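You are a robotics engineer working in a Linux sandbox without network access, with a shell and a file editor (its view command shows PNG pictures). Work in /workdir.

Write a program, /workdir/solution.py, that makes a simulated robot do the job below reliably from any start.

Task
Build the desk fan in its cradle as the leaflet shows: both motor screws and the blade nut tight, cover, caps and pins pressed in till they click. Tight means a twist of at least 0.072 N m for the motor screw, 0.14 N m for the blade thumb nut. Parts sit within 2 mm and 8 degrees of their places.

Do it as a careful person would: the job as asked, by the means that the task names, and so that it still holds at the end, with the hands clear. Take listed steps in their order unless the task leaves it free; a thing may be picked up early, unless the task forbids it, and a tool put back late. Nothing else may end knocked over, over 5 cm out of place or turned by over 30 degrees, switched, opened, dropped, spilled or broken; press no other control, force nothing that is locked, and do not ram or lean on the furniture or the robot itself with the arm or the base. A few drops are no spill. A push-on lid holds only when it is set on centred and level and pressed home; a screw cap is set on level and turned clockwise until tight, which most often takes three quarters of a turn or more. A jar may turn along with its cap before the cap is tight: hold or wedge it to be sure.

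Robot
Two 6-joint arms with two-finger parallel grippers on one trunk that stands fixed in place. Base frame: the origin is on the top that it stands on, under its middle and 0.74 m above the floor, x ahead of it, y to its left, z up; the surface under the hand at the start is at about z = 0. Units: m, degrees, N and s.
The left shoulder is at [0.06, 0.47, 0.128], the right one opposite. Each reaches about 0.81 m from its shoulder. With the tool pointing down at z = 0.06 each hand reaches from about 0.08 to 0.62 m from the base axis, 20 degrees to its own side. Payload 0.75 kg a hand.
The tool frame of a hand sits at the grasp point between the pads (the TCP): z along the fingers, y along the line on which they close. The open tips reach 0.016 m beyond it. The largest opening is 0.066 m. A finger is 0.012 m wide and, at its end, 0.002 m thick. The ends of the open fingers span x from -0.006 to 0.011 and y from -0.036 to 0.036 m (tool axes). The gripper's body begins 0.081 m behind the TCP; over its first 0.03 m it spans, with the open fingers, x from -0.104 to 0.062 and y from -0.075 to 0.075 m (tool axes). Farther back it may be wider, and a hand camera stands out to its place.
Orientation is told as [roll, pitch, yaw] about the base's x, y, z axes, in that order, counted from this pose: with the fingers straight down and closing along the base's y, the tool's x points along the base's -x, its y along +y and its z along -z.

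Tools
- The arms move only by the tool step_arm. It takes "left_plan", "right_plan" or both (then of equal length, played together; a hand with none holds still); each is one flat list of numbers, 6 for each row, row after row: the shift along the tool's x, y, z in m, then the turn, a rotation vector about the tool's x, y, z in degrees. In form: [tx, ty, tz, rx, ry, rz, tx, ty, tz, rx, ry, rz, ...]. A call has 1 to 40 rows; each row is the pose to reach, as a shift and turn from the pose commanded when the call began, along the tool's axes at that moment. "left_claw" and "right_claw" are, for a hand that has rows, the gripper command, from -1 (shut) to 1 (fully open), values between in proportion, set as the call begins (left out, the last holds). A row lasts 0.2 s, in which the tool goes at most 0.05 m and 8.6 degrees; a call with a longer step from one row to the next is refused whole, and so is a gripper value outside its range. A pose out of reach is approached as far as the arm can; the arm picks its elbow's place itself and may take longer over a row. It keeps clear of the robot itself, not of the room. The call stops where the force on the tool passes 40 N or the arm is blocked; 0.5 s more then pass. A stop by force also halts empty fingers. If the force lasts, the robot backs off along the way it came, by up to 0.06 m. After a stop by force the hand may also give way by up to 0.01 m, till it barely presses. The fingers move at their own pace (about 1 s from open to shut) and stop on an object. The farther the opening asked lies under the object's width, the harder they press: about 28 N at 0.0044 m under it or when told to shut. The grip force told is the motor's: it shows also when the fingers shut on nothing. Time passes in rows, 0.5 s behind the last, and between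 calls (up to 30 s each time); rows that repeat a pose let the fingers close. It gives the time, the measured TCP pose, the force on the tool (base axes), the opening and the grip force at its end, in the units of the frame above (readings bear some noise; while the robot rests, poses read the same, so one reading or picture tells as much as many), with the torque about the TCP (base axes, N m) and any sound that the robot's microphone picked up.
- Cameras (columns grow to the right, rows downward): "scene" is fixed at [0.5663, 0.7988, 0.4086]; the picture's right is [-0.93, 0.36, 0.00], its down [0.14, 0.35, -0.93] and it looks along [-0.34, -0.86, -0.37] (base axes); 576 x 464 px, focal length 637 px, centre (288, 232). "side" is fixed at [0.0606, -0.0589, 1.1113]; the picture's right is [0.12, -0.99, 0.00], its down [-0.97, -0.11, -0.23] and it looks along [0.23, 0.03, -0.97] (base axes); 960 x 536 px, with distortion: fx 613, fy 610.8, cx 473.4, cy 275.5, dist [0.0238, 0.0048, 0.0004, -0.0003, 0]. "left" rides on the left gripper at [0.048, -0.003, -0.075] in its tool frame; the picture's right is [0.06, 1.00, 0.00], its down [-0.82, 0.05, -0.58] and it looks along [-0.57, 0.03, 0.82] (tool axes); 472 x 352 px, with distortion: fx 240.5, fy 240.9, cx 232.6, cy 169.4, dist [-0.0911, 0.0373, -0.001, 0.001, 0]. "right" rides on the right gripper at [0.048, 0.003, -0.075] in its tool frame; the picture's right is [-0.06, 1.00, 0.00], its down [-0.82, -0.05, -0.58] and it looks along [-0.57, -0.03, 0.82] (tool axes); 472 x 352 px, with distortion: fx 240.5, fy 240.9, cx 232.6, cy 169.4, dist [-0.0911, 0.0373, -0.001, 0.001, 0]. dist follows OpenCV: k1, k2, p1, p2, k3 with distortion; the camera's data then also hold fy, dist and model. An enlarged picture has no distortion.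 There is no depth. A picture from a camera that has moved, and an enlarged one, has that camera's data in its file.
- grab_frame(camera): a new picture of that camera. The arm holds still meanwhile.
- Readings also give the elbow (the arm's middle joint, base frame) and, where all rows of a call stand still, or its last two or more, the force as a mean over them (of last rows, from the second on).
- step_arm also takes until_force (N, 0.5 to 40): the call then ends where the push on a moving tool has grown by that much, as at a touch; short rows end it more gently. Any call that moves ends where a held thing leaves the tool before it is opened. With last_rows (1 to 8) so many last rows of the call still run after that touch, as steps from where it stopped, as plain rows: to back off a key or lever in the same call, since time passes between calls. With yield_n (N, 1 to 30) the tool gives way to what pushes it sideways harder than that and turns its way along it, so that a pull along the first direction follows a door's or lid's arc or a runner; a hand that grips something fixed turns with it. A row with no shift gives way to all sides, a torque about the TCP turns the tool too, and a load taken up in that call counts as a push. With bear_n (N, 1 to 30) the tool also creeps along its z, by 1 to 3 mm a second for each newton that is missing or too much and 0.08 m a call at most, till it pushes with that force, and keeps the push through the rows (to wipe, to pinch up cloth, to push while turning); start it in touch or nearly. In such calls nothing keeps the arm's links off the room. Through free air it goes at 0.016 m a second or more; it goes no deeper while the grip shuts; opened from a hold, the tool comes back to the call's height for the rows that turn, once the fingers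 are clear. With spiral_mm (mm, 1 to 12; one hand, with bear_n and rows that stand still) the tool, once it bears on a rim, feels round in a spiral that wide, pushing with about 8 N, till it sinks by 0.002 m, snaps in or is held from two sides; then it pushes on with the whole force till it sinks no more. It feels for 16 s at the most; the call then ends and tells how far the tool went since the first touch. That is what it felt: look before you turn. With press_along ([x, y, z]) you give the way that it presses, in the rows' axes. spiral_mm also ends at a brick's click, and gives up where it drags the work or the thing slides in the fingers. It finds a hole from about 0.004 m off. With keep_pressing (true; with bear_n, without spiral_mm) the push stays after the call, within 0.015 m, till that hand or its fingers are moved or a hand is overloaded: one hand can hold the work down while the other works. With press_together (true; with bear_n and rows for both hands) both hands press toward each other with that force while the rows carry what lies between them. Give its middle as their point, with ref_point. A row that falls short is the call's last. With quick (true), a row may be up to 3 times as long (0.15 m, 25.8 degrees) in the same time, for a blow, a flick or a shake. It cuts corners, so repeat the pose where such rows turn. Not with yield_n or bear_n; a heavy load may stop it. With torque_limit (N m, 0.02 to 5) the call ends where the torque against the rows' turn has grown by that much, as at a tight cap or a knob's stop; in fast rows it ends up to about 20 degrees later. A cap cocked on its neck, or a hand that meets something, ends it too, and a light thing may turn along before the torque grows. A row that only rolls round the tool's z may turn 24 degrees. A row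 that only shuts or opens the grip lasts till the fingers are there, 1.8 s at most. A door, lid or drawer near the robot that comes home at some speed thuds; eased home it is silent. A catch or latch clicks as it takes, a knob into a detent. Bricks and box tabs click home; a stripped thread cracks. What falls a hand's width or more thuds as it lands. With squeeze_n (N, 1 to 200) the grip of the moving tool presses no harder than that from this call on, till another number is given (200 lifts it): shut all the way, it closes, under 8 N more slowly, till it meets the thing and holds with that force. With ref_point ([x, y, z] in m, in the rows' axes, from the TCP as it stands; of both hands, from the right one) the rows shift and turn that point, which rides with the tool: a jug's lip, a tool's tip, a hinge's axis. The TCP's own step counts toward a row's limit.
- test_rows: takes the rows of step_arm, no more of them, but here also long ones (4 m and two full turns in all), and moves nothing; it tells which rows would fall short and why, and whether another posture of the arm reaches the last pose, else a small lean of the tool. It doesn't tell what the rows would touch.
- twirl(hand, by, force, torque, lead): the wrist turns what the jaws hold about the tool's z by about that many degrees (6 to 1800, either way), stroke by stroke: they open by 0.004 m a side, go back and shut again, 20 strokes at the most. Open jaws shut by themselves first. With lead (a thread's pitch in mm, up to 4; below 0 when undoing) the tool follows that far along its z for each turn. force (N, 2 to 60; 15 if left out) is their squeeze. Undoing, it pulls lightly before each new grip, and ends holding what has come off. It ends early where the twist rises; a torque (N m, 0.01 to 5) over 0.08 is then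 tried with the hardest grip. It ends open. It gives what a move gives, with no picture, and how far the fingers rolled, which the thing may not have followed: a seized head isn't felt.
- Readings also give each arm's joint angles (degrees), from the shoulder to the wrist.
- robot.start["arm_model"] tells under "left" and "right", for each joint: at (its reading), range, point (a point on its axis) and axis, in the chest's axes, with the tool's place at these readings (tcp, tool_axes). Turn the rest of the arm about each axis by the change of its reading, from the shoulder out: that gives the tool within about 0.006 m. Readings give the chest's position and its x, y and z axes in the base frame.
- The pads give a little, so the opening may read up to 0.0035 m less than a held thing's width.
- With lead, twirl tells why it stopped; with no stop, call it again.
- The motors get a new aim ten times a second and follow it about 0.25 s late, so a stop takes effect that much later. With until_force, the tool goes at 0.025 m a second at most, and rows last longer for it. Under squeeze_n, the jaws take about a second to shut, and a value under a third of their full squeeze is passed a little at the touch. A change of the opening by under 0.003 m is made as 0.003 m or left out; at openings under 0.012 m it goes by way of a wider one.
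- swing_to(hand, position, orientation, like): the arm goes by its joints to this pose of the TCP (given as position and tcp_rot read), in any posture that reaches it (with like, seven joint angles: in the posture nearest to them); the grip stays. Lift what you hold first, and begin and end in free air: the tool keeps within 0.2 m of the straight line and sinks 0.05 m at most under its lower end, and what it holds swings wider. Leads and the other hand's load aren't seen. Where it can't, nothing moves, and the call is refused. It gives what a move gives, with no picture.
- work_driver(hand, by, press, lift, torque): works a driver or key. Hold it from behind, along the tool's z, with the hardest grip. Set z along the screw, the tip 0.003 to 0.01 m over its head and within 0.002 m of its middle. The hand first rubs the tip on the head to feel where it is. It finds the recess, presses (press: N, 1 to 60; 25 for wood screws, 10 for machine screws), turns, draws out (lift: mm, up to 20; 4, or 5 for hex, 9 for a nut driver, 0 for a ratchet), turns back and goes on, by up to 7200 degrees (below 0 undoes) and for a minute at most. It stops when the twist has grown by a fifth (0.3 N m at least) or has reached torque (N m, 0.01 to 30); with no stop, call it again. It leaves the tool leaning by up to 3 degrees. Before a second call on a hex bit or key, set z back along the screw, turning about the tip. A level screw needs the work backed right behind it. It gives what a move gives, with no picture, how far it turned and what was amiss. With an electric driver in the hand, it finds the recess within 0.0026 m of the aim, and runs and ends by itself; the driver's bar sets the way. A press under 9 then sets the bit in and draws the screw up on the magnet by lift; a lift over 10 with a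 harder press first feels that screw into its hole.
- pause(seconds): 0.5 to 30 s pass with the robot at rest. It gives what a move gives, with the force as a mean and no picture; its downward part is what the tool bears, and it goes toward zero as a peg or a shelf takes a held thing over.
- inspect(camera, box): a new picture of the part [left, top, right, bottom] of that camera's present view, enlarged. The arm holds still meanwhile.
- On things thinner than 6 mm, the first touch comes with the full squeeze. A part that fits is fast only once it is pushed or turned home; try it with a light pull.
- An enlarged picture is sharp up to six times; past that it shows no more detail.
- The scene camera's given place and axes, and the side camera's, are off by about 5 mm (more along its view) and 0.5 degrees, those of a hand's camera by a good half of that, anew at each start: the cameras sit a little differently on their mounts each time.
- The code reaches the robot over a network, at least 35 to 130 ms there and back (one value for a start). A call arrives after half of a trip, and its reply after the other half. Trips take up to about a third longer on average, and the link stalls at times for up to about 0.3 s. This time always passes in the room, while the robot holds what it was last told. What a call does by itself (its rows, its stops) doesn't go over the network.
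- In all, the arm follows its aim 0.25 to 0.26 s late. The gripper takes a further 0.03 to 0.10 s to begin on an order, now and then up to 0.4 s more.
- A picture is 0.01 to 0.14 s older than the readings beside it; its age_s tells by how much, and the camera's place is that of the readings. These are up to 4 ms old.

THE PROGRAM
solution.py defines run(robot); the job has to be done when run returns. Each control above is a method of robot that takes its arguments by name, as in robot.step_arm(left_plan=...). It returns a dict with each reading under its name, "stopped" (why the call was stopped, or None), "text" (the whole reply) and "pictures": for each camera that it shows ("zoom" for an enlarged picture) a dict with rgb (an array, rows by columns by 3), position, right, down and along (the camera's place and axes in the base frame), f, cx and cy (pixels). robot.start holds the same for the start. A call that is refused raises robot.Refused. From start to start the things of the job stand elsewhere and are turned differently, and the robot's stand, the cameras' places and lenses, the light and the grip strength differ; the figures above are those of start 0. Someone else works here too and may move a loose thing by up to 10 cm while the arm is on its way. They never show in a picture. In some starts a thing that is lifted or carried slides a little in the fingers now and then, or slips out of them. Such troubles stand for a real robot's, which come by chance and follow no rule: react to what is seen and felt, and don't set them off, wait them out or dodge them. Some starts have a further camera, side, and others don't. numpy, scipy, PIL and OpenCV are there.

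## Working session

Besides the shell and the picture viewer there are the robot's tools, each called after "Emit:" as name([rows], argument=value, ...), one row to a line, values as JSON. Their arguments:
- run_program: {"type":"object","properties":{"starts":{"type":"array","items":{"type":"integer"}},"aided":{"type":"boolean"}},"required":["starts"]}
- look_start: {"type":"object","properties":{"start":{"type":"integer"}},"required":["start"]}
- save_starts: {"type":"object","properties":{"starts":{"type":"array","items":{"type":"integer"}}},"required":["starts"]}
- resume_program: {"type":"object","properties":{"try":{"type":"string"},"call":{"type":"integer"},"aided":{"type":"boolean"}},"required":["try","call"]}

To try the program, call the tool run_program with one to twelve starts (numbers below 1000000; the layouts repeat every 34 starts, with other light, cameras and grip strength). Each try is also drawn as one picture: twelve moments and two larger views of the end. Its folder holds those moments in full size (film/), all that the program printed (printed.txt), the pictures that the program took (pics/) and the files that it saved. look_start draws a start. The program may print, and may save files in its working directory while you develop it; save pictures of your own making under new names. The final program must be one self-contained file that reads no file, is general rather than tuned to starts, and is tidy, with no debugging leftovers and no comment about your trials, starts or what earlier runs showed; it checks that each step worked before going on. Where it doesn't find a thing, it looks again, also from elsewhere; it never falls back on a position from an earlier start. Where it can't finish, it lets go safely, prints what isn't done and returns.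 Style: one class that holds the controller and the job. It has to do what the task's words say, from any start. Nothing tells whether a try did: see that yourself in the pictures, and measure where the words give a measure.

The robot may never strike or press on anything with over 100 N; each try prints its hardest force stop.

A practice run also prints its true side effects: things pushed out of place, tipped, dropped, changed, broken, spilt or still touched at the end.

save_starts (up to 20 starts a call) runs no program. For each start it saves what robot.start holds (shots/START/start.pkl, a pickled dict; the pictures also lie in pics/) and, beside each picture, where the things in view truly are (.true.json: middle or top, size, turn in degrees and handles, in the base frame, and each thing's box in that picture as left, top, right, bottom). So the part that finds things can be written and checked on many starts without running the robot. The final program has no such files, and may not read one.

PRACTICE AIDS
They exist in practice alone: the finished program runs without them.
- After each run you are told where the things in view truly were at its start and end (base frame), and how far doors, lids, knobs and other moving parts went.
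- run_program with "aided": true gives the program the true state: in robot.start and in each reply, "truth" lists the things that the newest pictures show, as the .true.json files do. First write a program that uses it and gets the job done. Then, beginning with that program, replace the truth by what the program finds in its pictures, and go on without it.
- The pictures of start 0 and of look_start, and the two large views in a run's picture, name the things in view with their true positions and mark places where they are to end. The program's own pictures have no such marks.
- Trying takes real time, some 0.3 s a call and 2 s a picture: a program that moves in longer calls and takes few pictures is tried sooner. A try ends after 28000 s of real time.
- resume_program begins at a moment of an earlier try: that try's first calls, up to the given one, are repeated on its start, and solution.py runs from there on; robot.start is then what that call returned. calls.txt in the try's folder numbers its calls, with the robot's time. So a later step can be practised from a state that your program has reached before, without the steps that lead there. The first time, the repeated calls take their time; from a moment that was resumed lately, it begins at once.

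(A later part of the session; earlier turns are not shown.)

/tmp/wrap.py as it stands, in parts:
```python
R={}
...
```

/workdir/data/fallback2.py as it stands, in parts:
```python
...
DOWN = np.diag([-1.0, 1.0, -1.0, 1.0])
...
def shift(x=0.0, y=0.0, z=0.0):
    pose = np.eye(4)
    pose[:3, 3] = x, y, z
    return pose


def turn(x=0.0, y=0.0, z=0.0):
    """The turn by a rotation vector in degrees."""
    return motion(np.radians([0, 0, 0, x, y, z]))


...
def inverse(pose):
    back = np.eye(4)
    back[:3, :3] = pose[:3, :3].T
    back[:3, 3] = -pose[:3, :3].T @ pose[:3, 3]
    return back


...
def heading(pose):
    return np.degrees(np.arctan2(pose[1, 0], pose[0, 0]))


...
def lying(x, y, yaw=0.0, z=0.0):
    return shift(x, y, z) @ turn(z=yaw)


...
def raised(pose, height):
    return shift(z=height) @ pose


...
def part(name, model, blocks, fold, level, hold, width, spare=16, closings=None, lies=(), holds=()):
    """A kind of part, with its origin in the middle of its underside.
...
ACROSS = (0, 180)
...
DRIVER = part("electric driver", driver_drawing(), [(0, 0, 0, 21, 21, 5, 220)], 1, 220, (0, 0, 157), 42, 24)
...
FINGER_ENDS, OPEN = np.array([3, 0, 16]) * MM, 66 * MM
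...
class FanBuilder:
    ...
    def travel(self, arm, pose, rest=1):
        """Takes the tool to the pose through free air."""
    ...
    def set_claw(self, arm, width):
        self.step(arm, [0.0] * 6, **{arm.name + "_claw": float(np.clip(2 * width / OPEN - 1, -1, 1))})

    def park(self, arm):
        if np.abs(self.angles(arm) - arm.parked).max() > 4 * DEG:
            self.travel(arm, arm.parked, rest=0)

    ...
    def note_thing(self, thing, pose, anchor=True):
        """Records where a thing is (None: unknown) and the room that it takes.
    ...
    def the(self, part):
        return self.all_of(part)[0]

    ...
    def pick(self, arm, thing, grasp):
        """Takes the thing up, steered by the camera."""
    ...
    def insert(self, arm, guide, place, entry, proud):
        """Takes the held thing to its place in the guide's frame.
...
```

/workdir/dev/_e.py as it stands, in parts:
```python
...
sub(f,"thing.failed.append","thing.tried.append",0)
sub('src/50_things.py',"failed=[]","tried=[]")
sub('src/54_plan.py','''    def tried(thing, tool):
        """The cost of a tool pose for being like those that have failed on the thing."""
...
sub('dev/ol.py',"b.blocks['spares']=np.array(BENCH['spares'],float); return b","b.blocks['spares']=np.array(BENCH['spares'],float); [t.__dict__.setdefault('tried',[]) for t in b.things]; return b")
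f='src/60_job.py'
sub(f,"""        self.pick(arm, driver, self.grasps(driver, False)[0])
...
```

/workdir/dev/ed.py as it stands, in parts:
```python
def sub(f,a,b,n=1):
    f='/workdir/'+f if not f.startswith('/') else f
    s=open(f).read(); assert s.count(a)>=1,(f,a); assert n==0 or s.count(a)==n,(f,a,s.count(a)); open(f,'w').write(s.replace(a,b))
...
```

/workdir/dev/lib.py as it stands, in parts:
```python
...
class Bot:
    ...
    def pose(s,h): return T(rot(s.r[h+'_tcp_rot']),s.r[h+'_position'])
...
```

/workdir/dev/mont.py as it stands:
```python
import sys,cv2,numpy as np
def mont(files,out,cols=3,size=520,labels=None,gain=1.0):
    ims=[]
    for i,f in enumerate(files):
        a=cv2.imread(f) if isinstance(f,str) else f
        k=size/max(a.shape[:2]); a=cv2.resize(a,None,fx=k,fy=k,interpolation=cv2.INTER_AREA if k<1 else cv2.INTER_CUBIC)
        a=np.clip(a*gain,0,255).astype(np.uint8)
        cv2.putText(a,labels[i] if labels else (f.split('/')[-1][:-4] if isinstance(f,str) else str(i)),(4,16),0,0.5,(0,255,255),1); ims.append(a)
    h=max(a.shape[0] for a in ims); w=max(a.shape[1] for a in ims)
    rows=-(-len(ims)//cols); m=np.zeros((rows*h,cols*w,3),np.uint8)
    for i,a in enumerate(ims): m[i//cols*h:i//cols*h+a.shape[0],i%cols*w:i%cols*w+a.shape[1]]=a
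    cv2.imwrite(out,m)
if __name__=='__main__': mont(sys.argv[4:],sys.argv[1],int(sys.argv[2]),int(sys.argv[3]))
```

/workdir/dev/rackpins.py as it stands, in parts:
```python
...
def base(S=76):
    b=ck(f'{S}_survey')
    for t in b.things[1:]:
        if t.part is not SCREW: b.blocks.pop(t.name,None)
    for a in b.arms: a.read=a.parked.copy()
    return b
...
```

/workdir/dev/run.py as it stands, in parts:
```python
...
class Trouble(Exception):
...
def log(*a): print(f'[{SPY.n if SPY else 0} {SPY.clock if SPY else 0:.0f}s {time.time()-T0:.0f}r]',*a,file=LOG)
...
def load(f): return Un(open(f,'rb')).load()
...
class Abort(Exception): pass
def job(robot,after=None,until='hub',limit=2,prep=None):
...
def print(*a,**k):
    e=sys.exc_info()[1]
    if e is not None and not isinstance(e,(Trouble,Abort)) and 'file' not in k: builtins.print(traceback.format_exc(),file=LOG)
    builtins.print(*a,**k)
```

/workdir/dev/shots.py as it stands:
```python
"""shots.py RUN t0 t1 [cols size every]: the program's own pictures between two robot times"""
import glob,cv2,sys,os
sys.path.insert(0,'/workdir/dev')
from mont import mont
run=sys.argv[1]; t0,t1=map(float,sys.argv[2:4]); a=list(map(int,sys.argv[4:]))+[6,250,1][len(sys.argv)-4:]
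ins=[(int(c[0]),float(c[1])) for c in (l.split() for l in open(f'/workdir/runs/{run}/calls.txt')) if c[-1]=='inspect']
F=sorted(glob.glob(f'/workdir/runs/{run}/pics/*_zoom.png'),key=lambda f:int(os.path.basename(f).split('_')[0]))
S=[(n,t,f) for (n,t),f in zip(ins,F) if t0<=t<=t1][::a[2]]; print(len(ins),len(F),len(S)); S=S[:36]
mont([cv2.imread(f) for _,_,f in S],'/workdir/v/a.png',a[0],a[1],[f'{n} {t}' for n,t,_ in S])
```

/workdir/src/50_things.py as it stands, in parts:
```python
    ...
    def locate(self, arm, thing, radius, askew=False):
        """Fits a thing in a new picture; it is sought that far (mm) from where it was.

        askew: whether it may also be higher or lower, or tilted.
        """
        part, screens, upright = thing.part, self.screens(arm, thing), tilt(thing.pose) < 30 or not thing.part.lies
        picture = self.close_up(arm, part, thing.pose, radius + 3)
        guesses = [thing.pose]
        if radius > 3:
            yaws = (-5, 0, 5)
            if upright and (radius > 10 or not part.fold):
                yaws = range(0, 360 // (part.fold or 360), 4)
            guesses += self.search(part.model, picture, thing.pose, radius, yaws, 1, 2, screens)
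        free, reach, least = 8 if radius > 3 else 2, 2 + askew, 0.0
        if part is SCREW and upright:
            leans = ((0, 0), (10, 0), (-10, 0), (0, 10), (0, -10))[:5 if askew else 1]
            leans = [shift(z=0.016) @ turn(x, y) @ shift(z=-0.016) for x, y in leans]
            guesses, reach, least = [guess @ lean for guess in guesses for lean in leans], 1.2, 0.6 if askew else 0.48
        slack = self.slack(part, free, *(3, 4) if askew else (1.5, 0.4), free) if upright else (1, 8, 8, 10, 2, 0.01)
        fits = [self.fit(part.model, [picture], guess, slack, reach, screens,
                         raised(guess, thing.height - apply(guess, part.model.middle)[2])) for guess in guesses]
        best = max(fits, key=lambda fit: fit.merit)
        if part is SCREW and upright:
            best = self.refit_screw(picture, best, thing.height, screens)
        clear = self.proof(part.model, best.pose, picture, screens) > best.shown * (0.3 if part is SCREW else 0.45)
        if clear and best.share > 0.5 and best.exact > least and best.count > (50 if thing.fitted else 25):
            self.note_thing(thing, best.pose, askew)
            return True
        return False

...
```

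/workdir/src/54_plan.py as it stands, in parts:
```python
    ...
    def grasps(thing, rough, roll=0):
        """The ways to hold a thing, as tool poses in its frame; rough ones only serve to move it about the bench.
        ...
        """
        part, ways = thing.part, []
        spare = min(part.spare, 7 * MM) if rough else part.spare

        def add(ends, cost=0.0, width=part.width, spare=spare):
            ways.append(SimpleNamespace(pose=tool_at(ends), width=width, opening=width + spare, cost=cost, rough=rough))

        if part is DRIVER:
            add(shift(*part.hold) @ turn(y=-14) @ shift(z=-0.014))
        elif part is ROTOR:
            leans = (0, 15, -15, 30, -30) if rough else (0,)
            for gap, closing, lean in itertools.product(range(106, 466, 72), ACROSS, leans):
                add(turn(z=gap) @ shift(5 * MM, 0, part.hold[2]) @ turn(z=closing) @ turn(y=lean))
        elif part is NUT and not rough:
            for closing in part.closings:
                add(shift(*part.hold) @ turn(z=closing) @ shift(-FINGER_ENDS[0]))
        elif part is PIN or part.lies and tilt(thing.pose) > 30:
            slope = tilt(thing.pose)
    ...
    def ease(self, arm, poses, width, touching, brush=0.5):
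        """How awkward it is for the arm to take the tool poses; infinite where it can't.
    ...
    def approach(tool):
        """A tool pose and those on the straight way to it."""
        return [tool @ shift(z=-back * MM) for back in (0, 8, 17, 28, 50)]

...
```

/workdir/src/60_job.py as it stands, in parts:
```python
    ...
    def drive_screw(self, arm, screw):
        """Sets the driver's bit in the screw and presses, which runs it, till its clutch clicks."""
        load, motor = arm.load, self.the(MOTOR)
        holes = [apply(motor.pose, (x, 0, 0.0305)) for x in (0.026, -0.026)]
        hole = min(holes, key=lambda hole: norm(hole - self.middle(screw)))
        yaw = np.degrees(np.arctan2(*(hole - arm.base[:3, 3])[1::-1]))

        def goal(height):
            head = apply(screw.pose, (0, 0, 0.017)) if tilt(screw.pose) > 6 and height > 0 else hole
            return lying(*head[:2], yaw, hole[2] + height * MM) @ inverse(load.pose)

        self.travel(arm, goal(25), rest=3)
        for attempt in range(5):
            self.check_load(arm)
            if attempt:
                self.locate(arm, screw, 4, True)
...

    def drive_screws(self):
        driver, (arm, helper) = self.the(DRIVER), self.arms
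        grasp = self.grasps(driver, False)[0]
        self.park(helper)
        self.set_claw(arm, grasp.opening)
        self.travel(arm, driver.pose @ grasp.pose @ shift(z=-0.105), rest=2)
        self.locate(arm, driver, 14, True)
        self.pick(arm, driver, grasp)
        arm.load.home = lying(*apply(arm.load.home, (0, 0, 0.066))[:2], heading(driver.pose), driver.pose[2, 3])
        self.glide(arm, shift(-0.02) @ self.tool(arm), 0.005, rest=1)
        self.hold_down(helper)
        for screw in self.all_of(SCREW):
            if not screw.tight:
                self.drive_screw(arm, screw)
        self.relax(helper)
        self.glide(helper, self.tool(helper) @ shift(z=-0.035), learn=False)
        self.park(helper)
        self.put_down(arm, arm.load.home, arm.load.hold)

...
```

```bash
cd /workdir; cat > dev/e1.py <<'E'
from ed import sub
sub('src/54_plan.py',"""            add(shift(*part.hold) @ turn(y=-14) @ shift(z=-0.014))
""","""            for closing, cost in ((0, 0), (180, 12), (90, 24), (270, 24)):
                add(shift(*part.hold) @ turn(z=closing) @ turn(y=-14) @ shift(z=-0.014), cost)
""")
E
cd dev; cat ed.py; python3 e1.py; cd ..; dev/py <<'E'
b=ck('113_screws')
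d=b.the(DRIVER)
print(b.left.base[:3,3])
for yaw in range(-180,180,15):
    b.note_thing(d,lying(-.0045,.424,yaw,.006))
    out=[]
    for g in b.grasps(d,False):
        t=d.pose@g.pose
        poses=[*b.approach(t),raised(t,.012),raised(t,.025)]
        out.append((round(b.ease(b.left,poses,g.opening,[d.name],.5),1), round(b.ease(b.left,[t@shift(z=-.105),raised(t,.078)],g.opening,[d.name],.5),1)))
    print(yaw,out)
E
```

```text
def sub(f,a,b,n=1):
    f='/workdir/'+f if not f.startswith('/') else f
    s=open(f).read(); assert s.count(a)>=1,(f,a); assert n==0 or s.count(a)==n,(f,a,s.count(a)); open(f,'w').write(s.replace(a,b))
def between(f,a,b,new):
    f='/workdir/'+f; s=open(f).read(); i=s.index(a); j=s.index(b,i+1) if b else len(s); open(f,'w').write(s[:i]+new+s[j:])
[-0.21  0.47  0.13]
-180 [(inf, inf), (inf, np.float64(0.7)), (inf, np.float64(0.7)), (inf, np.float64(0.9))]
-165 [(inf, np.float64(4.6)), (inf, np.float64(0.7)), (inf, np.float64(0.7)), (inf, np.float64(1.2))]
-150 [(inf, np.float64(1.7)), (inf, np.float64(0.7)), (inf, np.float64(0.7)), (inf, np.float64(1.5))]
-135 [(inf, np.float64(1.4)), (inf, np.float64(0.7)), (inf, np.float64(0.7)), (inf, np.float64(2.6))]
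-120 [(inf, np.float64(1.1)), (inf, np.float64(0.7)), (inf, np.float64(0.7)), (inf, np.float64(7.6))]
-105 [(inf, np.float64(0.8)), (inf, np.float64(0.7)), (inf, np.float64(0.7)), (inf, inf)]
-90 [(inf, np.float64(0.7)), (inf, np.float64(0.9)), (inf, np.float64(0.7)), (inf, inf)]
-75 [(inf, np.float64(0.7)), (inf, np.float64(1.2)), (inf, np.float64(0.7)), (inf, np.float64(4.6))]
-60 [(inf, np.float64(0.7)), (inf, np.float64(1.5)), (inf, np.float64(0.7)), (inf, np.float64(1.7))]
-45 [(inf, np.float64(0.7)), (inf, np.float64(2.6)), (inf, np.float64(0.7)), (inf, np.float64(1.4))]
-30 [(inf, np.float64(0.7)), (inf, np.float64(7.6)), (inf, np.float64(0.7)), (inf, np.float64(1.1))]
-15 [(inf, np.float64(0.7)), (inf, inf), (inf, np.float64(0.7)), (inf, np.float64(0.8))]
0 [(inf, np.float64(0.7)), (inf, inf), (inf, np.float64(0.9)), (inf, np.float64(0.7))]
15 [(inf, np.float64(0.7)), (inf, np.float64(4.6)), (inf, np.float64(1.2)), (inf, np.float64(0.7))]
30 [(inf, np.float64(0.7)), (inf, np.float64(1.7)), (inf, np.float64(1.5)), (inf, np.float64(0.7))]
45 [(inf, np.float64(0.7)), (inf, np.float64(1.4)), (inf, np.float64(2.6)), (inf, np.float64(0.7))]
60 [(inf, np.float64(0.7)), (inf, np.float64(1.1)), (inf, np.float64(7.6)), (inf, np.float64(0.7))]
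75 [(inf, np.float64(0.7)), (inf, np.float64(0.8)), (inf, inf), (inf, np.float64(0.7))]
90 [(inf, np.float64(0.9)), (inf, np.float64(0.7)), (inf, inf), (inf, np.float64(0.7))]
105 [(inf, np.float64(1.2)), (inf, np.float64(0.7)), (inf, np.float64(4.6)), (inf, np.float64(0.7))]
120 [(inf, np.float64(1.5)), (inf, np.float64(0.7)), (inf, np.float64(1.7)), (inf, np.float64(0.7))]
135 [(inf, np.float64(2.6)), (inf, np.float64(0.7)), (inf, np.float64(1.4)), (inf, np.float64(0.7))]
150 [(inf, np.float64(7.6)), (inf, np.float64(0.7)), (inf, np.float64(1.1)), (inf, np.float64(0.7))]
165 [(inf, inf), (inf, np.float64(0.7)), (inf, np.float64(0.8)), (inf, np.float64(0.7))]
```

```bash
cd /workdir; cat > dev/e1.py <<'E'
from ed import sub
sub('src/54_plan.py',"""            for closing, cost in ((0, 0), (180, 12), (90, 24), (270, 24)):
                add(shift(*part.hold) @ turn(z=closing) @ turn(y=-14) @ shift(z=-0.014), cost)
""","""            for closing in ACROSS:
                add(shift(*part.hold) @ turn(z=closing) @ turn(y=-14) @ shift(z=-0.014), closing / 30)
""")
sub('src/60_job.py',"""    def drive_screws(self):
        driver, (arm, helper) = self.the(DRIVER), self.arms
        grasp = self.grasps(driver, False)[0]
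        self.park(helper)
        self.set_claw(arm, grasp.opening)
        self.travel(arm, driver.pose @ grasp.pose @ shift(z=-0.105), rest=2)
        self.locate(arm, driver, 14, True)
        self.pick(arm, driver, grasp)
""","""    def face_driver(self, arm, driver):
        \"\"\"Finds out how the driver is turned in its stand, and returns the grasp for that, with the hand over it.\"\"\"
        def cost(grasp):
            tool = driver.pose @ grasp.pose
            return grasp.cost + self.ease(arm, [tool @ shift(z=-0.105), raised(tool, 0.07)], OPEN, [driver.name])

        self.set_claw(arm, OPEN)
        for look in range(5):
            grasp, before = min(self.grasps(driver, False), key=cost), driver.pose
            self.travel(arm, before @ grasp.pose @ shift(z=-0.105), rest=2)
            if self.locate(arm, driver, 14, True) and (look > 2 or abs(heading(inverse(before) @ driver.pose)) < 20):
                return min(self.grasps(driver, False), key=cost)
            if driver.pose is before:
                self.note_thing(driver, before @ turn(z=55))
        raise Trouble("the electric driver isn't seen in its stand")

    def drive_screws(self):
        driver, (arm, helper) = self.the(DRIVER), self.arms
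        self.park(helper)
        self.pick(arm, driver, self.face_driver(arm, driver))
""")
sub('src/60_job.py',"""        yaw = np.degrees(np.arctan2(*(hole - arm.base[:3, 3])[1::-1]))

        def goal""","""        yaw = np.degrees(np.arctan2(*(hole - arm.base[:3, 3])[1::-1])) - heading(load.hold @ DOWN)

        def goal""")
sub('src/50_things.py',"""        free, reach, least = 8 if radius > 3 else 2, 2 + askew, 0.0
""","""        if part is DRIVER and radius > 10:
            guesses = [guess @ turn(z=yaw) for guess in guesses for yaw in range(0, 360, 90)]
        free, reach, least = 8 if radius > 3 else 2, 2 + askew, 0.0
""")
E
cd dev; python3 e1.py; cd ..; cat > solution.py <<'E'
import sys; sys.path.insert(0,'/workdir/dev')
from run import *
import run as R
@guarded
def run(robot):
    if R.START==28:
        f=FanBuilder.sightings
        def g(s,thing,spot):
            import itertools
            log('SIGHTINGS',thing.name,spot)
            if spot is None: raise Abort()
            yield from f(s,thing,spot)
        FanBuilder.sightings=g
        job(robot,until='motor',limit=2)
    else: job(robot,until='tight',limit=2)
E
```

```text
(no output)
```

Emit:
run_program(starts=[26,28], aided=true)

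```text
start 26: the program ran to its end; ended at 918 s after 575 calls; force stops 0; side effects: none; picture: runs/093_start26/film.png
truly, at the start (base frame, m): desk fan housing middle [0.231, 0.261, 0.024], turned 83.0 degrees; eared motor middle [0.419, 0.186, 0.023], turned 58.0 degrees; fan rotor middle [0.452, -0.428, 0.005], turned 13.0 degrees; battery pack middle [0.393, 0.288, 0.009], turned 146.0 degrees; speed board middle [0.487, -0.277, 0.014], turned -57.0 degrees; front guard middle [0.216, -0.214, 0.014], turned -7.0 degrees; push pin middle [0.284, 0.105, 0.013], turned 59.0 degrees; push pin middle [0.162, 0.129, 0.005], turned -164.0 degrees; push pin middle [0.228, 0.09, 0.013], turned -110.0 degrees; push pin middle [0.307, 0.034, 0.013], turned -41.0 degrees; blade thumb nut middle [0.476, 0.331, 0.007], turned 129.0 degrees; battery cover middle [0.274, -0.399, 0.01], turned 9.0 degrees; speed wheel cap middle [0.025, -0.32, 0.007], turned 89.0 degrees; hub cap middle [0.296, -0.488, 0.005], turned -97.0 degrees; cross screwdriver middle [0.347, 0.431, 0.101], turned 0.0 degrees; electric cross screwdriver middle [0.265, 0.433, 0.159], turned 68.0 degrees
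truly, at the end (base frame, m): desk fan housing middle [0.266, 0.004, 0.032], turned 0.0 degrees; eared motor middle [0.266, 0.033, 0.034], turned 0.0 degrees; fan rotor middle [0.452, -0.428, 0.005], turned 13.0 degrees; battery pack middle [0.393, 0.288, 0.009], turned 146.0 degrees; speed board middle [0.487, -0.277, 0.014], turned -57.0 degrees; front guard middle [0.216, -0.214, 0.014], turned -7.0 degrees; push pin middle [0.128, -0.069, 0.005], turned 89.0 degrees; push pin middle [0.162, 0.129, 0.005], turned -164.0 degrees; push pin middle [0.126, 0.007, 0.005], turned 1.0 degrees; push pin middle [0.111, 0.081, 0.005], turned 62.0 degrees; blade thumb nut middle [0.476, 0.331, 0.007], turned 129.0 degrees; battery cover middle [0.274, -0.399, 0.01], turned 9.0 degrees; speed wheel cap middle [0.025, -0.32, 0.007], turned 89.0 degrees; hub cap middle [0.296, -0.488, 0.005], turned -97.0 degrees; electric cross screwdriver middle [0.264, 0.431, 0.159], turned 68.0 degrees; way bar (green end pushed in: it drives in; red: o middle [0.268, 0.429, 0.108], slid to 0.005 (shut -0.005, open 0.005)
truly, parts that move: way bar (green end pushed in: it drives in; red: o slides from -5 (shut) to 5 (open) mm: 5 at the start, 5 to 5 on the way, 5 at the end; electric cross screwdriver shaft turns from 0 (shut) to 360 (open) degrees: -0 at the start, -0 to -0 on the way, -0 at the end
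093_start26 last ck ['tight:575']

start 28: the program ran to its end; ended at 741 s after 397 calls; force stops 0; side effects: none; picture: runs/093_start28/film.png
truly, at the start (base frame, m): desk fan housing middle [0.194, 0.217, 0.024], turned 114.0 degrees; eared motor middle [0.19, 0.055, 0.023], turned -176.0 degrees; fan rotor middle [0.492, -0.492, 0.005], turned 38.0 degrees; battery pack middle [0.609, 0.23, 0.009], turned -160.0 degrees; speed board middle [0.388, -0.217, 0.014], turned -53.0 degrees; front guard middle [0.158, -0.285, 0.014], turned -179.0 degrees; motor screw middle [0.45, 0.055, 0.03], turned 0.0 degrees; motor screw middle [0.45, 0.015, 0.03], turned 0.0 degrees; push pin middle [0.207, -0.135, 0.005], turned 154.0 degrees; push pin middle [0.386, 0.021, 0.013], turned -100.0 degrees; push pin middle [0.477, -0.015, 0.008], turned 83.0 degrees; push pin middle [0.361, 0.083, 0.005], turned 146.0 degrees; blade thumb nut middle [0.413, 0.081, 0.007], turned -67.0 degrees; battery cover middle [0.336, -0.305, 0.01], turned 1.0 degrees; speed wheel cap middle [0.565, -0.36, 0.007], turned 170.0 degrees; hub cap middle [0.274, -0.481, 0.005], turned 56.0 degrees
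truly, at the end (base frame, m): desk fan housing middle [0.316, -0.044, 0.032], turned 0.0 degrees; eared motor middle [0.316, -0.015, 0.034], turned 180.0 degrees; fan rotor middle [0.492, -0.492, 0.005], turned 38.0 degrees; battery pack middle [0.609, 0.23, 0.009], turned -160.0 degrees; speed board middle [0.388, -0.217, 0.014], turned -53.0 degrees; front guard middle [0.158, -0.285, 0.014], turned -179.0 degrees; motor screw middle [0.45, 0.055, 0.03], turned 0.0 degrees; motor screw middle [0.45, 0.015, 0.03], turned 0.0 degrees; push pin middle [0.207, -0.135, 0.005], turned 154.0 degrees; push pin middle [0.177, -0.016, 0.005], turned -61.0 degrees; push pin middle [0.121, 0.017, 0.005], turned -168.0 degrees; push pin middle [0.361, 0.083, 0.005], turned 146.0 degrees; blade thumb nut middle [0.413, 0.081, 0.007], turned -67.0 degrees; battery cover middle [0.336, -0.305, 0.01], turned 1.0 degrees; speed wheel cap middle [0.565, -0.36, 0.007], turned 170.0 degrees; hub cap middle [0.274, -0.481, 0.005], turned 56.0 degrees
563 s: the push pin isn't held
093_start28 last ck ['motor:397']
```

```bash
cd /workdir; sed -n '/===== tight/,$p' runs/093_start26/log.txt | cut -c1-200; echo; sed -n '/===== finding the parts/,$p' runs/093_start28/log.txt | cut -c1-220
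```

```text
[482 766s 399r] ===== tightening the motor screws
[486 775s 403r] locate electric driver 0 True share 0.72 ex 0.57 n 196 moved [-6.72  4.03  2.13  0.64  1.74 -4.72]
[488 780s 406r] locate electric driver 0 True share 0.86 ex 0.77 n 199 moved [-7.58 -4.32 -1.57 -1.26  2.42 -3.12]
[488 780s 406r] >> pick electric driver 0 left  lean 12 at [ -5.26 423.04   6.35]
[491 784s 408r] locate electric driver 0 True share 0.88 ex 0.80 n 201 moved [-0.22  0.04  0.    0.06  0.01  0.27]
[493 786s 409r] locate electric driver 0 True share 0.89 ex 0.80 n 205 moved [ 0.34 -0.11 -0.03 -0.06 -0.06 -0.25]
[494 788s 409r] settle 0.61
[495 789s 409r] settle 0.51
[499 795s 413r] check_load electric driver w 0.0416 share 0.93 ex 0.79 n 242 moved [-0.12  0.26 -0.05  0.33  0.02  0.41]
[505 810s 420r] press [0.5, 0.4]
[509 821s 428r] check_load electric driver w 0.0416 share 0.92 ex 0.75 n 264 moved [ 0.21 -0.61 -5.04  0.    0.01  0.46]
[515 828s 432r] settle 0.28
[521 838s 438r] TEXT heard: click
[521 838s 438r] press [-0.5, -2.4, -3.8, -5.4, -6.1]
[523 838s 439r] check_load electric driver w 0.0416 share 0.88 ex 0.69 n 252 moved [ 0.28 -0.06 -0.16 -0.02 -0.04 -0.02]
[529 846s 446r] check_load electric driver w 0.0416 share 0.92 ex 0.74 n 268 moved [ 0.57 -0.34 -5.38 -0.13 -0.2   0.09]
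[540 858s 456r] settle 1.07
[545 866s 462r] TEXT heard: click
[545 866s 462r] press [-1.4, -2.7, -4.7, -6.0]
[547 866s 463r] check_load electric driver w 0.0416 share 0.96 ex 0.73 n 280 moved [ 0.77 -0.12  0.01 -0.04 -0.27 -0.09]
[553 881s 472r] >> insert electric driver [ -3.34 424.72   6.32   0.     0.    68.22]
[557 892s 478r] check_load electric driver w 0.0416 share 0.95 ex 0.79 n 276 moved [ 1.1  -0.12  0.02 -0.05 -0.41  0.06]
[560 894s 479r] check_load electric driver w 0.0416 share 0.98 ex 0.79 n 284 moved [ 1.16 -0.11  0.02 -0.05 -0.43  0.07]
[567 902s 482r] settle 0.37
[571 910s 486r] lower -0.0 off [-1.4   0.14 -0.02  0.15  0.23 -0.38] xy [-0.65 -1.25]
[575 918s 488r] CHECKPOINT tight 575

[80 211s 76r] ===== finding the parts
[197 318s 143r] detect housing [-122.67  262.28    0.13   -0.01   -0.08  114.23]
[197 318s 146r] detect front guard [-159.5  -240.43    0.04    0.05   -0.07    1.38]
[197 318s 154r] detect battery cover [  18.31 -260.09    0.34   -0.03   -0.27    0.53]
[197 318s 156r] detect rotor [ 176.46 -446.8     1.27   -0.11   -0.08    0.51]
[197 318s 159r] detect motor [-126.77  100.29    0.19   -0.04   -0.03    3.72]
[197 318s 161r] detect battery [292.71 274.12   0.06   0.17  -0.08  19.6 ]
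[197 318s 163r] detect speed board [  71.29 -172.43    0.36   -0.09   -0.08  126.67]
[197 318s 165r] detect hub cap [ -42.58 -436.72    0.13   -0.07   -0.04    0.  ]
[197 318s 166r] detect blade nut [ 96.23 126.49   0.37  -0.13   0.03   4.74]
[197 318s 167r] detect speed wheel cap [ 248.16 -314.21   -0.17    0.24    0.1    -0.  ]
[202 360s 183r] examine [ 47. 126.] [0] () like 0.79 -> push pin [ 44.85 127.64   5.  ] tilt 80 yaw 56 ERR [ 0.8 -0.4  0. ]
[207 373s 190r] examine [-108.  -92.] [0] () like 0.71 -> push pin [-109.41  -90.24    5.  ] tilt 80 yaw 63 ERR [ 0.6 -0.2  0. ]
[212 386s 197r] examine [72. 63.] [0] () like 0.81 -> push pin [68.49 64.94 13.  ] tilt 80 yaw 170 ERR [-0.5 -1.1  0. ]
[217 404s 205r] examine [-74. 369.] [0] () like 0.32 -> None
[222 418s 211r] examine [ 167. -419.] [0] () like 0.36 -> None
[227 436s 219r] examine [161.  30.] [0] () like 0.71 -> push pin [160.36  29.98   7.87] tilt 95 yaw 172 ERR [ 0.4 -0.  -0.1]
[228 440s 220r] CHECKPOINT survey 228
[228 440s 220r] ===== clearing the cradle
[228 440s 223r] >> set_aside push pin 15
[228 440s 226r] >> pick push pin 15 left rough lean 0 at [84.01 62.25 10.22]
[243 466s 234r] locate push pin 15 True share 0.93 ex 0.75 n 147 moved [-0.19  0.27 -0.11  0.29  0.17 -0.  ] ERR [-0.4 -0.9 -0.2]
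[245 468s 235r] locate push pin 15 True share 0.92 ex 0.69 n 142 moved [-0.01  0.06  0.   -0.03  1.85  0.  ] ERR [-0.3 -0.8  0.5]
[246 469s 235r] settle 0.25
[248 471s 236r] settle 0.42
[251 474s 237r] check_load push pin w 0.0115 share 0.94 ex 0.69 n 113 moved [1.14 0.34 1.91 1.63 2.78 0.  ] ERR [ 0.6 -1.2  1.7]
[253 479s 239r] check_load push pin w 0.0115 share 0.93 ex 0.74 n 112 moved [0.48 0.19 2.29 1.25 1.94 0.  ] ERR [ 0.  -0.9  0.8]
[255 483s 241r] lower 1.0 off [ 1.01 -0.12 -0.15  0.2  -0.03  0.16] xy [0.37 0.08]
[258 487s 242r] >> find push pin 15
[258 487s 242r] SIGHTINGS push pin 15 [-0.14  0.03]
[263 498s 249r] examine [-141.   29.] [0] (12,) like 0.82 -> push pin [-140.1    28.47    5.  ] tilt 80 yaw -145 ERR [-0.1 -0.5 -0. ]
[263 498s 253r] >> set_aside push pin 16
[263 498s 255r] >> pick push pin 16 right rough lean 20 at [144.56  32.08   9.23]
[277 526s 264r] locate push pin 16 True share 0.87 ex 0.56 n 136 moved [ 0.23 -0.09 -0.11 -0.19 -0.96  0.  ] ERR [ 0.3  0.  -0.2]
[279 528s 265r] locate push pin 16 True share 0.91 ex 0.55 n 153 moved [0.01 0.11 0.14 0.14 0.32 0.  ] ERR [ 0.4 -0.1 -0. ]
[283 533s 266r] settle 0.13
[285 535s 267r] settle 0.64
[288 538s 269r] check_load push pin w 0.0112 share 0.87 ex 0.60 n 124 moved [ 0.43  1.71  1.32  8.94 -3.4   0.01] ERR [ 0.8 -2.  -0.8]
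[291 563s 279r] TROUBLE the push pin isn't held
[291 563s 279r] >> recover
[295 569s 280r] >> find push pin 16
[295 569s 280r] SIGHTINGS push pin 16 [-0.2   0.06]
[300 578s 282r] settle 0.51
[310 587s 286r] settle 0.59
[314 587s 287r] changes push pin 16 [[164.0, 29.0, 3.0], [149.0, 20.0, 30.0]]
[318 596s 295r] examine [164.  29.] [-2.] (10, True) like 0.29 -> None
[322 609s 303r] examine [149.  20.] [25.] (10, True) like 0.33 -> None
[328 629s 323r] examine [-198.   60.] [0] (35, np.False_) like 0.79 -> push pin [-195.39   62.73    5.  ] tilt 80 yaw 112 ERR [ 0.6  0.7 -0. ]
[329 646s 328r] CHECKPOINT clear 329
[329 646s 328r] ===== housing
[329 646s 328r] >> pick housing 1 left  lean 0 at [-122.67  262.28    0.13]
[332 653s 330r] locate housing 1 True share 0.96 ex 0.67 n 806 moved [-2.48  0.12 -0.16 -0.07  0.06 -5.03] ERR [ 0.4  0.  -0.5]
[334 656s 331r] locate housing 1 True share 0.89 ex 0.60 n 519 moved [-0.14  0.08 -0.14  0.03 -0.12  0.09] ERR [ 0.4 -0.2 -0.5]
[335 657s 332r] settle 0.58
[336 658s 332r] settle 0.74
[339 662s 334r] check_load housing w 0.0335 share 0.82 ex 0.57 n 306 moved [-0.59 -0.54  0.06  0.03 -0.   -0.04] ERR [ 1.5 -0.7 -0.3]
[339 662s 334r] >> insert housing [0. 0. 8. 0. 0. 0.]
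[342 672s 340r] check_load housing w 0.0335 share 0.73 ex 0.48 n 268 moved [-0.65 -0.5   0.16 -0.04 -0.11  0.1 ] ERR [-0.9 -1.5  0.3]
[344 674s 341r] check_load housing w 0.0335 share 0.71 ex 0.46 n 263 moved [-0.73 -0.49  0.13 -0.01 -0.1  -0.05] ERR [-1.  -1.7  0.6]
[351 682s 345r] settle 0.37
[354 687s 348r] lower 1.0 off [-1.17 -0.74  0.99  0.13  0.01 -0.03] xy [-1.17 -0.74]
[358 691s 350r] locate housing 1 True share 0.84 ex 0.55 n 510 moved [ 0.66  0.95 -0.98 -0.1  -0.24  0.07] ERR [ 0.4 -0.7 -0.3]
[359 693s 350r] CHECKPOINT housing 359
[359 693s 350r] ===== motor
[359 693s 351r] >> pick motor 5 left  lean 0 at [-126.77  100.29    0.19]
[374 713s 359r] locate motor 5 True share 0.84 ex 0.70 n 246 moved [ 0.19  0.1  -0.07  0.19 -0.17 -0.  ] ERR [0.3 0.3 0.1]
[376 715s 359r] locate motor 5 True share 0.90 ex 0.74 n 255 moved [-0.15 -0.06 -0.23 -0.22  0.09  0.  ] ERR [ 0.2  0.4 -0. ]
[377 716s 360r] settle 0.35
[378 718s 360r] settle 0.38
[381 721s 362r] check_load motor w 0.0267 share 0.94 ex 0.77 n 259 moved [ 0.23  0.45  0.1  -0.16  0.05 -0.11] ERR [ 0.1 -0.1  0.1]
[381 721s 362r] >> insert motor [-0.55 29.39 11.    0.    0.    0.13]
[383 726s 365r] check_load motor w 0.0267 share 0.90 ex 0.69 n 250 moved [ 0.1   0.5   0.21  0.03  0.21 -0.11] ERR [ 0.4 -0.6 -0.1]
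[384 726s 365r] locate housing 1 True share 0.89 ex 0.54 n 389 moved [ 0.38 -0.28 -0.03  0.04 -0.26 -0.02] ERR [ 0.8 -0.9 -0.5]
[386 728s 366r] check_load motor w 0.0267 share 0.88 ex 0.70 n 244 moved [ 0.1   0.49  0.21  0.01  0.22 -0.08] ERR [ 0.5 -0.1  0. ]
[387 728s 367r] locate housing 1 True share 0.82 ex 0.51 n 322 moved [-0.33  0.35  0.07 -0.03  0.28 -0.35] ERR [ 0.6 -0.5 -0.4]
[388 730s 367r] settle 0.32
[391 734s 369r] lower -0.0 off [-0.4   0.3  -0.03  0.04  0.06 -0.17] xy [-0.4  0.3]
[395 739s 372r] locate motor 5 True share 0.90 ex 0.71 n 251 moved [ 0.21 -0.24 -0.28 -0.14 -0.17 -0.04] ERR [ 0.5 -0.4 -0.1]
[396 739s 372r] locate housing 1 True share 0.81 ex 0.50 n 391 moved [ 0.05 -0.04 -0.    0.02 -0.11  0.15] ERR [ 0.6 -0.6 -0.5]
[397 740s 373r] CHECKPOINT motor 397
```

```bash
cd /workdir; python3 dev/shots.py 089_start28 505 640 6 300; sed -n 262,300p runs/089_start28/calls.txt | tr '\n' ';'
```

```text
2822 2822 23
262 484.1 s step_arm;263 487.9 s step_arm;264 489.9 s step_arm;265 490.9 s step_arm;266 492.1 s step_arm;267 493.1 s step_arm;268 493.3 s inspect;269 493.4 s inspect;270 493.6 s inspect;271 493.7 s inspect;272 497.4 s step_arm;273 498.5 s step_arm;274 499.5 s step_arm;275 500.6 s step_arm;276 501.6 s step_arm;277 502.8 s step_arm;278 503.8 s step_arm;279 504.0 s inspect;280 504.1 s inspect;281 504.2 s inspect;282 504.4 s inspect;283 508.3 s step_arm;284 508.4 s inspect;285 511.7 s step_arm;286 511.9 s inspect;287 519.6 s step_arm;288 519.8 s inspect;289 523.0 s step_arm;290 523.2 s inspect;291 532.9 s step_arm;292 536.1 s step_arm;293 536.3 s inspect;294 539.7 s step_arm;295 539.9 s inspect;296 556.3 s step_arm;297 561.0 s step_arm;298 561.1 s inspect;299 561.3 s inspect;300 561.4 s inspect;
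```

View /workdir/v/a.png

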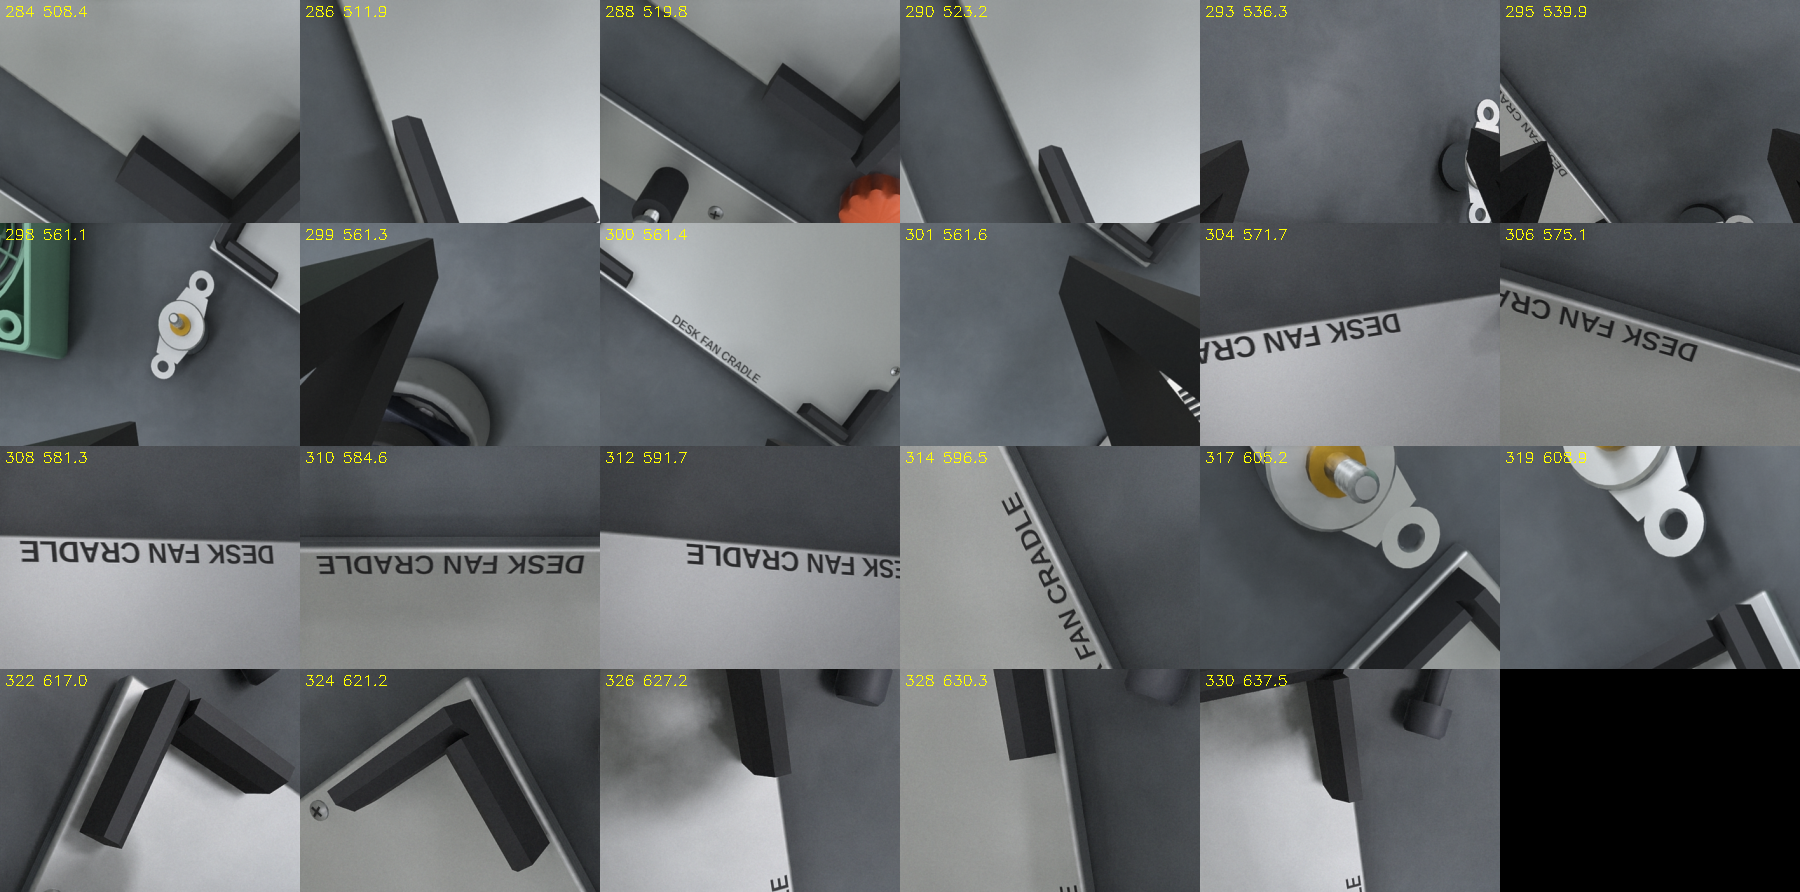

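```bash
cd /workdir; python3 dev/shots.py 089_start28 380 505 6 300; sed -n 225,268p runs/089_start28/calls.txt | tr '\n' ';'
```

```text
2822 2822 25
225 424.8 s inspect;226 424.9 s inspect;227 425.1 s inspect;228 425.2 s inspect;229 426.7 s step_arm;230 432.3 s step_arm;231 436.6 s step_arm;232 436.8 s inspect;233 438.5 s step_arm;234 438.6 s inspect;235 439.7 s step_arm;236 440.7 s step_arm;237 441.8 s step_arm;238 442.9 s step_arm;239 443.9 s step_arm;240 444.9 s step_arm;241 446.0 s step_arm;242 447.0 s step_arm;243 448.7 s step_arm;244 449.7 s step_arm;245 450.8 s step_arm;246 451.8 s step_arm;247 452.9 s step_arm;248 454.7 s step_arm;249 454.9 s inspect;250 459.4 s step_arm;251 459.6 s inspect;252 461.7 s step_arm;253 463.4 s step_arm;254 464.4 s step_arm;255 465.9 s step_arm;256 467.9 s step_arm;257 471.8 s step_arm;258 475.1 s step_arm;259 475.2 s inspect;260 478.1 s step_arm;261 478.2 s inspect;262 484.1 s step_arm;263 487.9 s step_arm;264 489.9 s step_arm;265 490.9 s step_arm;266 492.1 s step_arm;267 493.1 s step_arm;268 493.3 s inspect;
```

View /workdir/v/a.png

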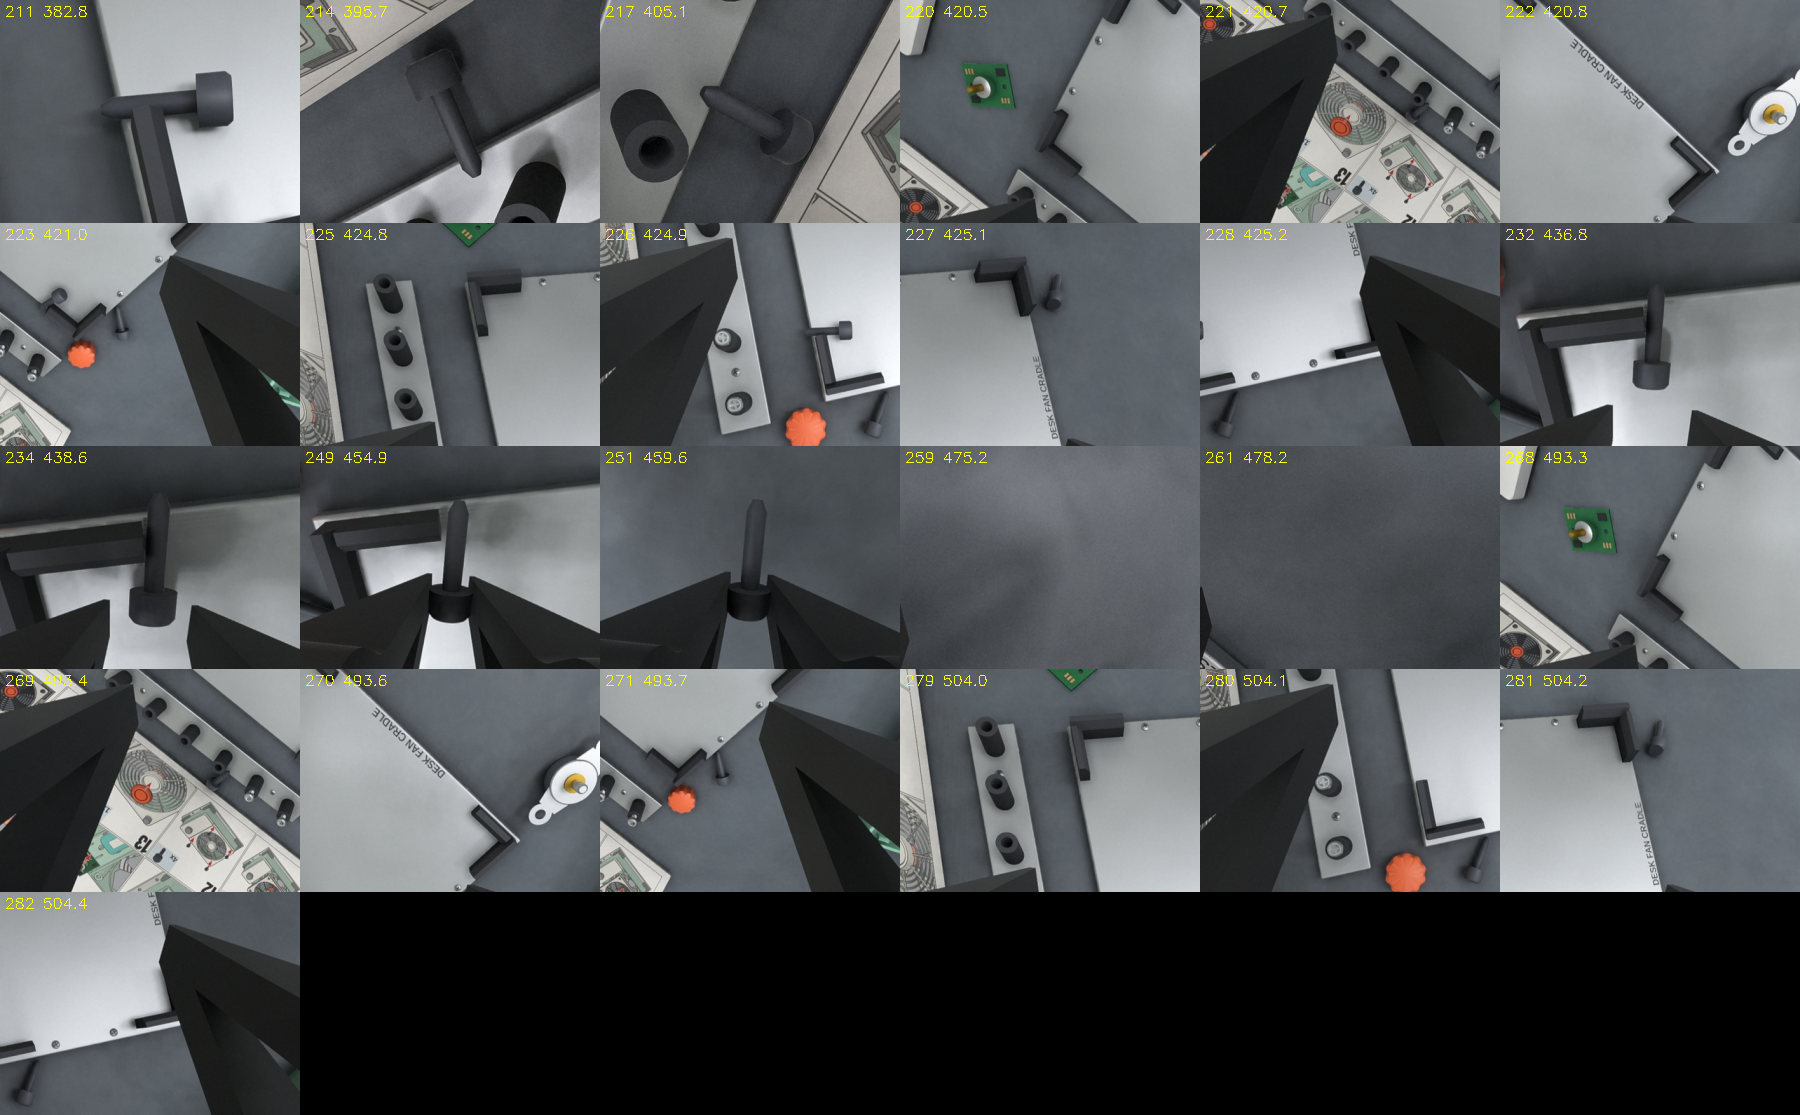

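```bash
cd /workdir; python3 dev/shots.py 089_start28 10040 10420 7 270 2
```

```text
2822 2822 43
```

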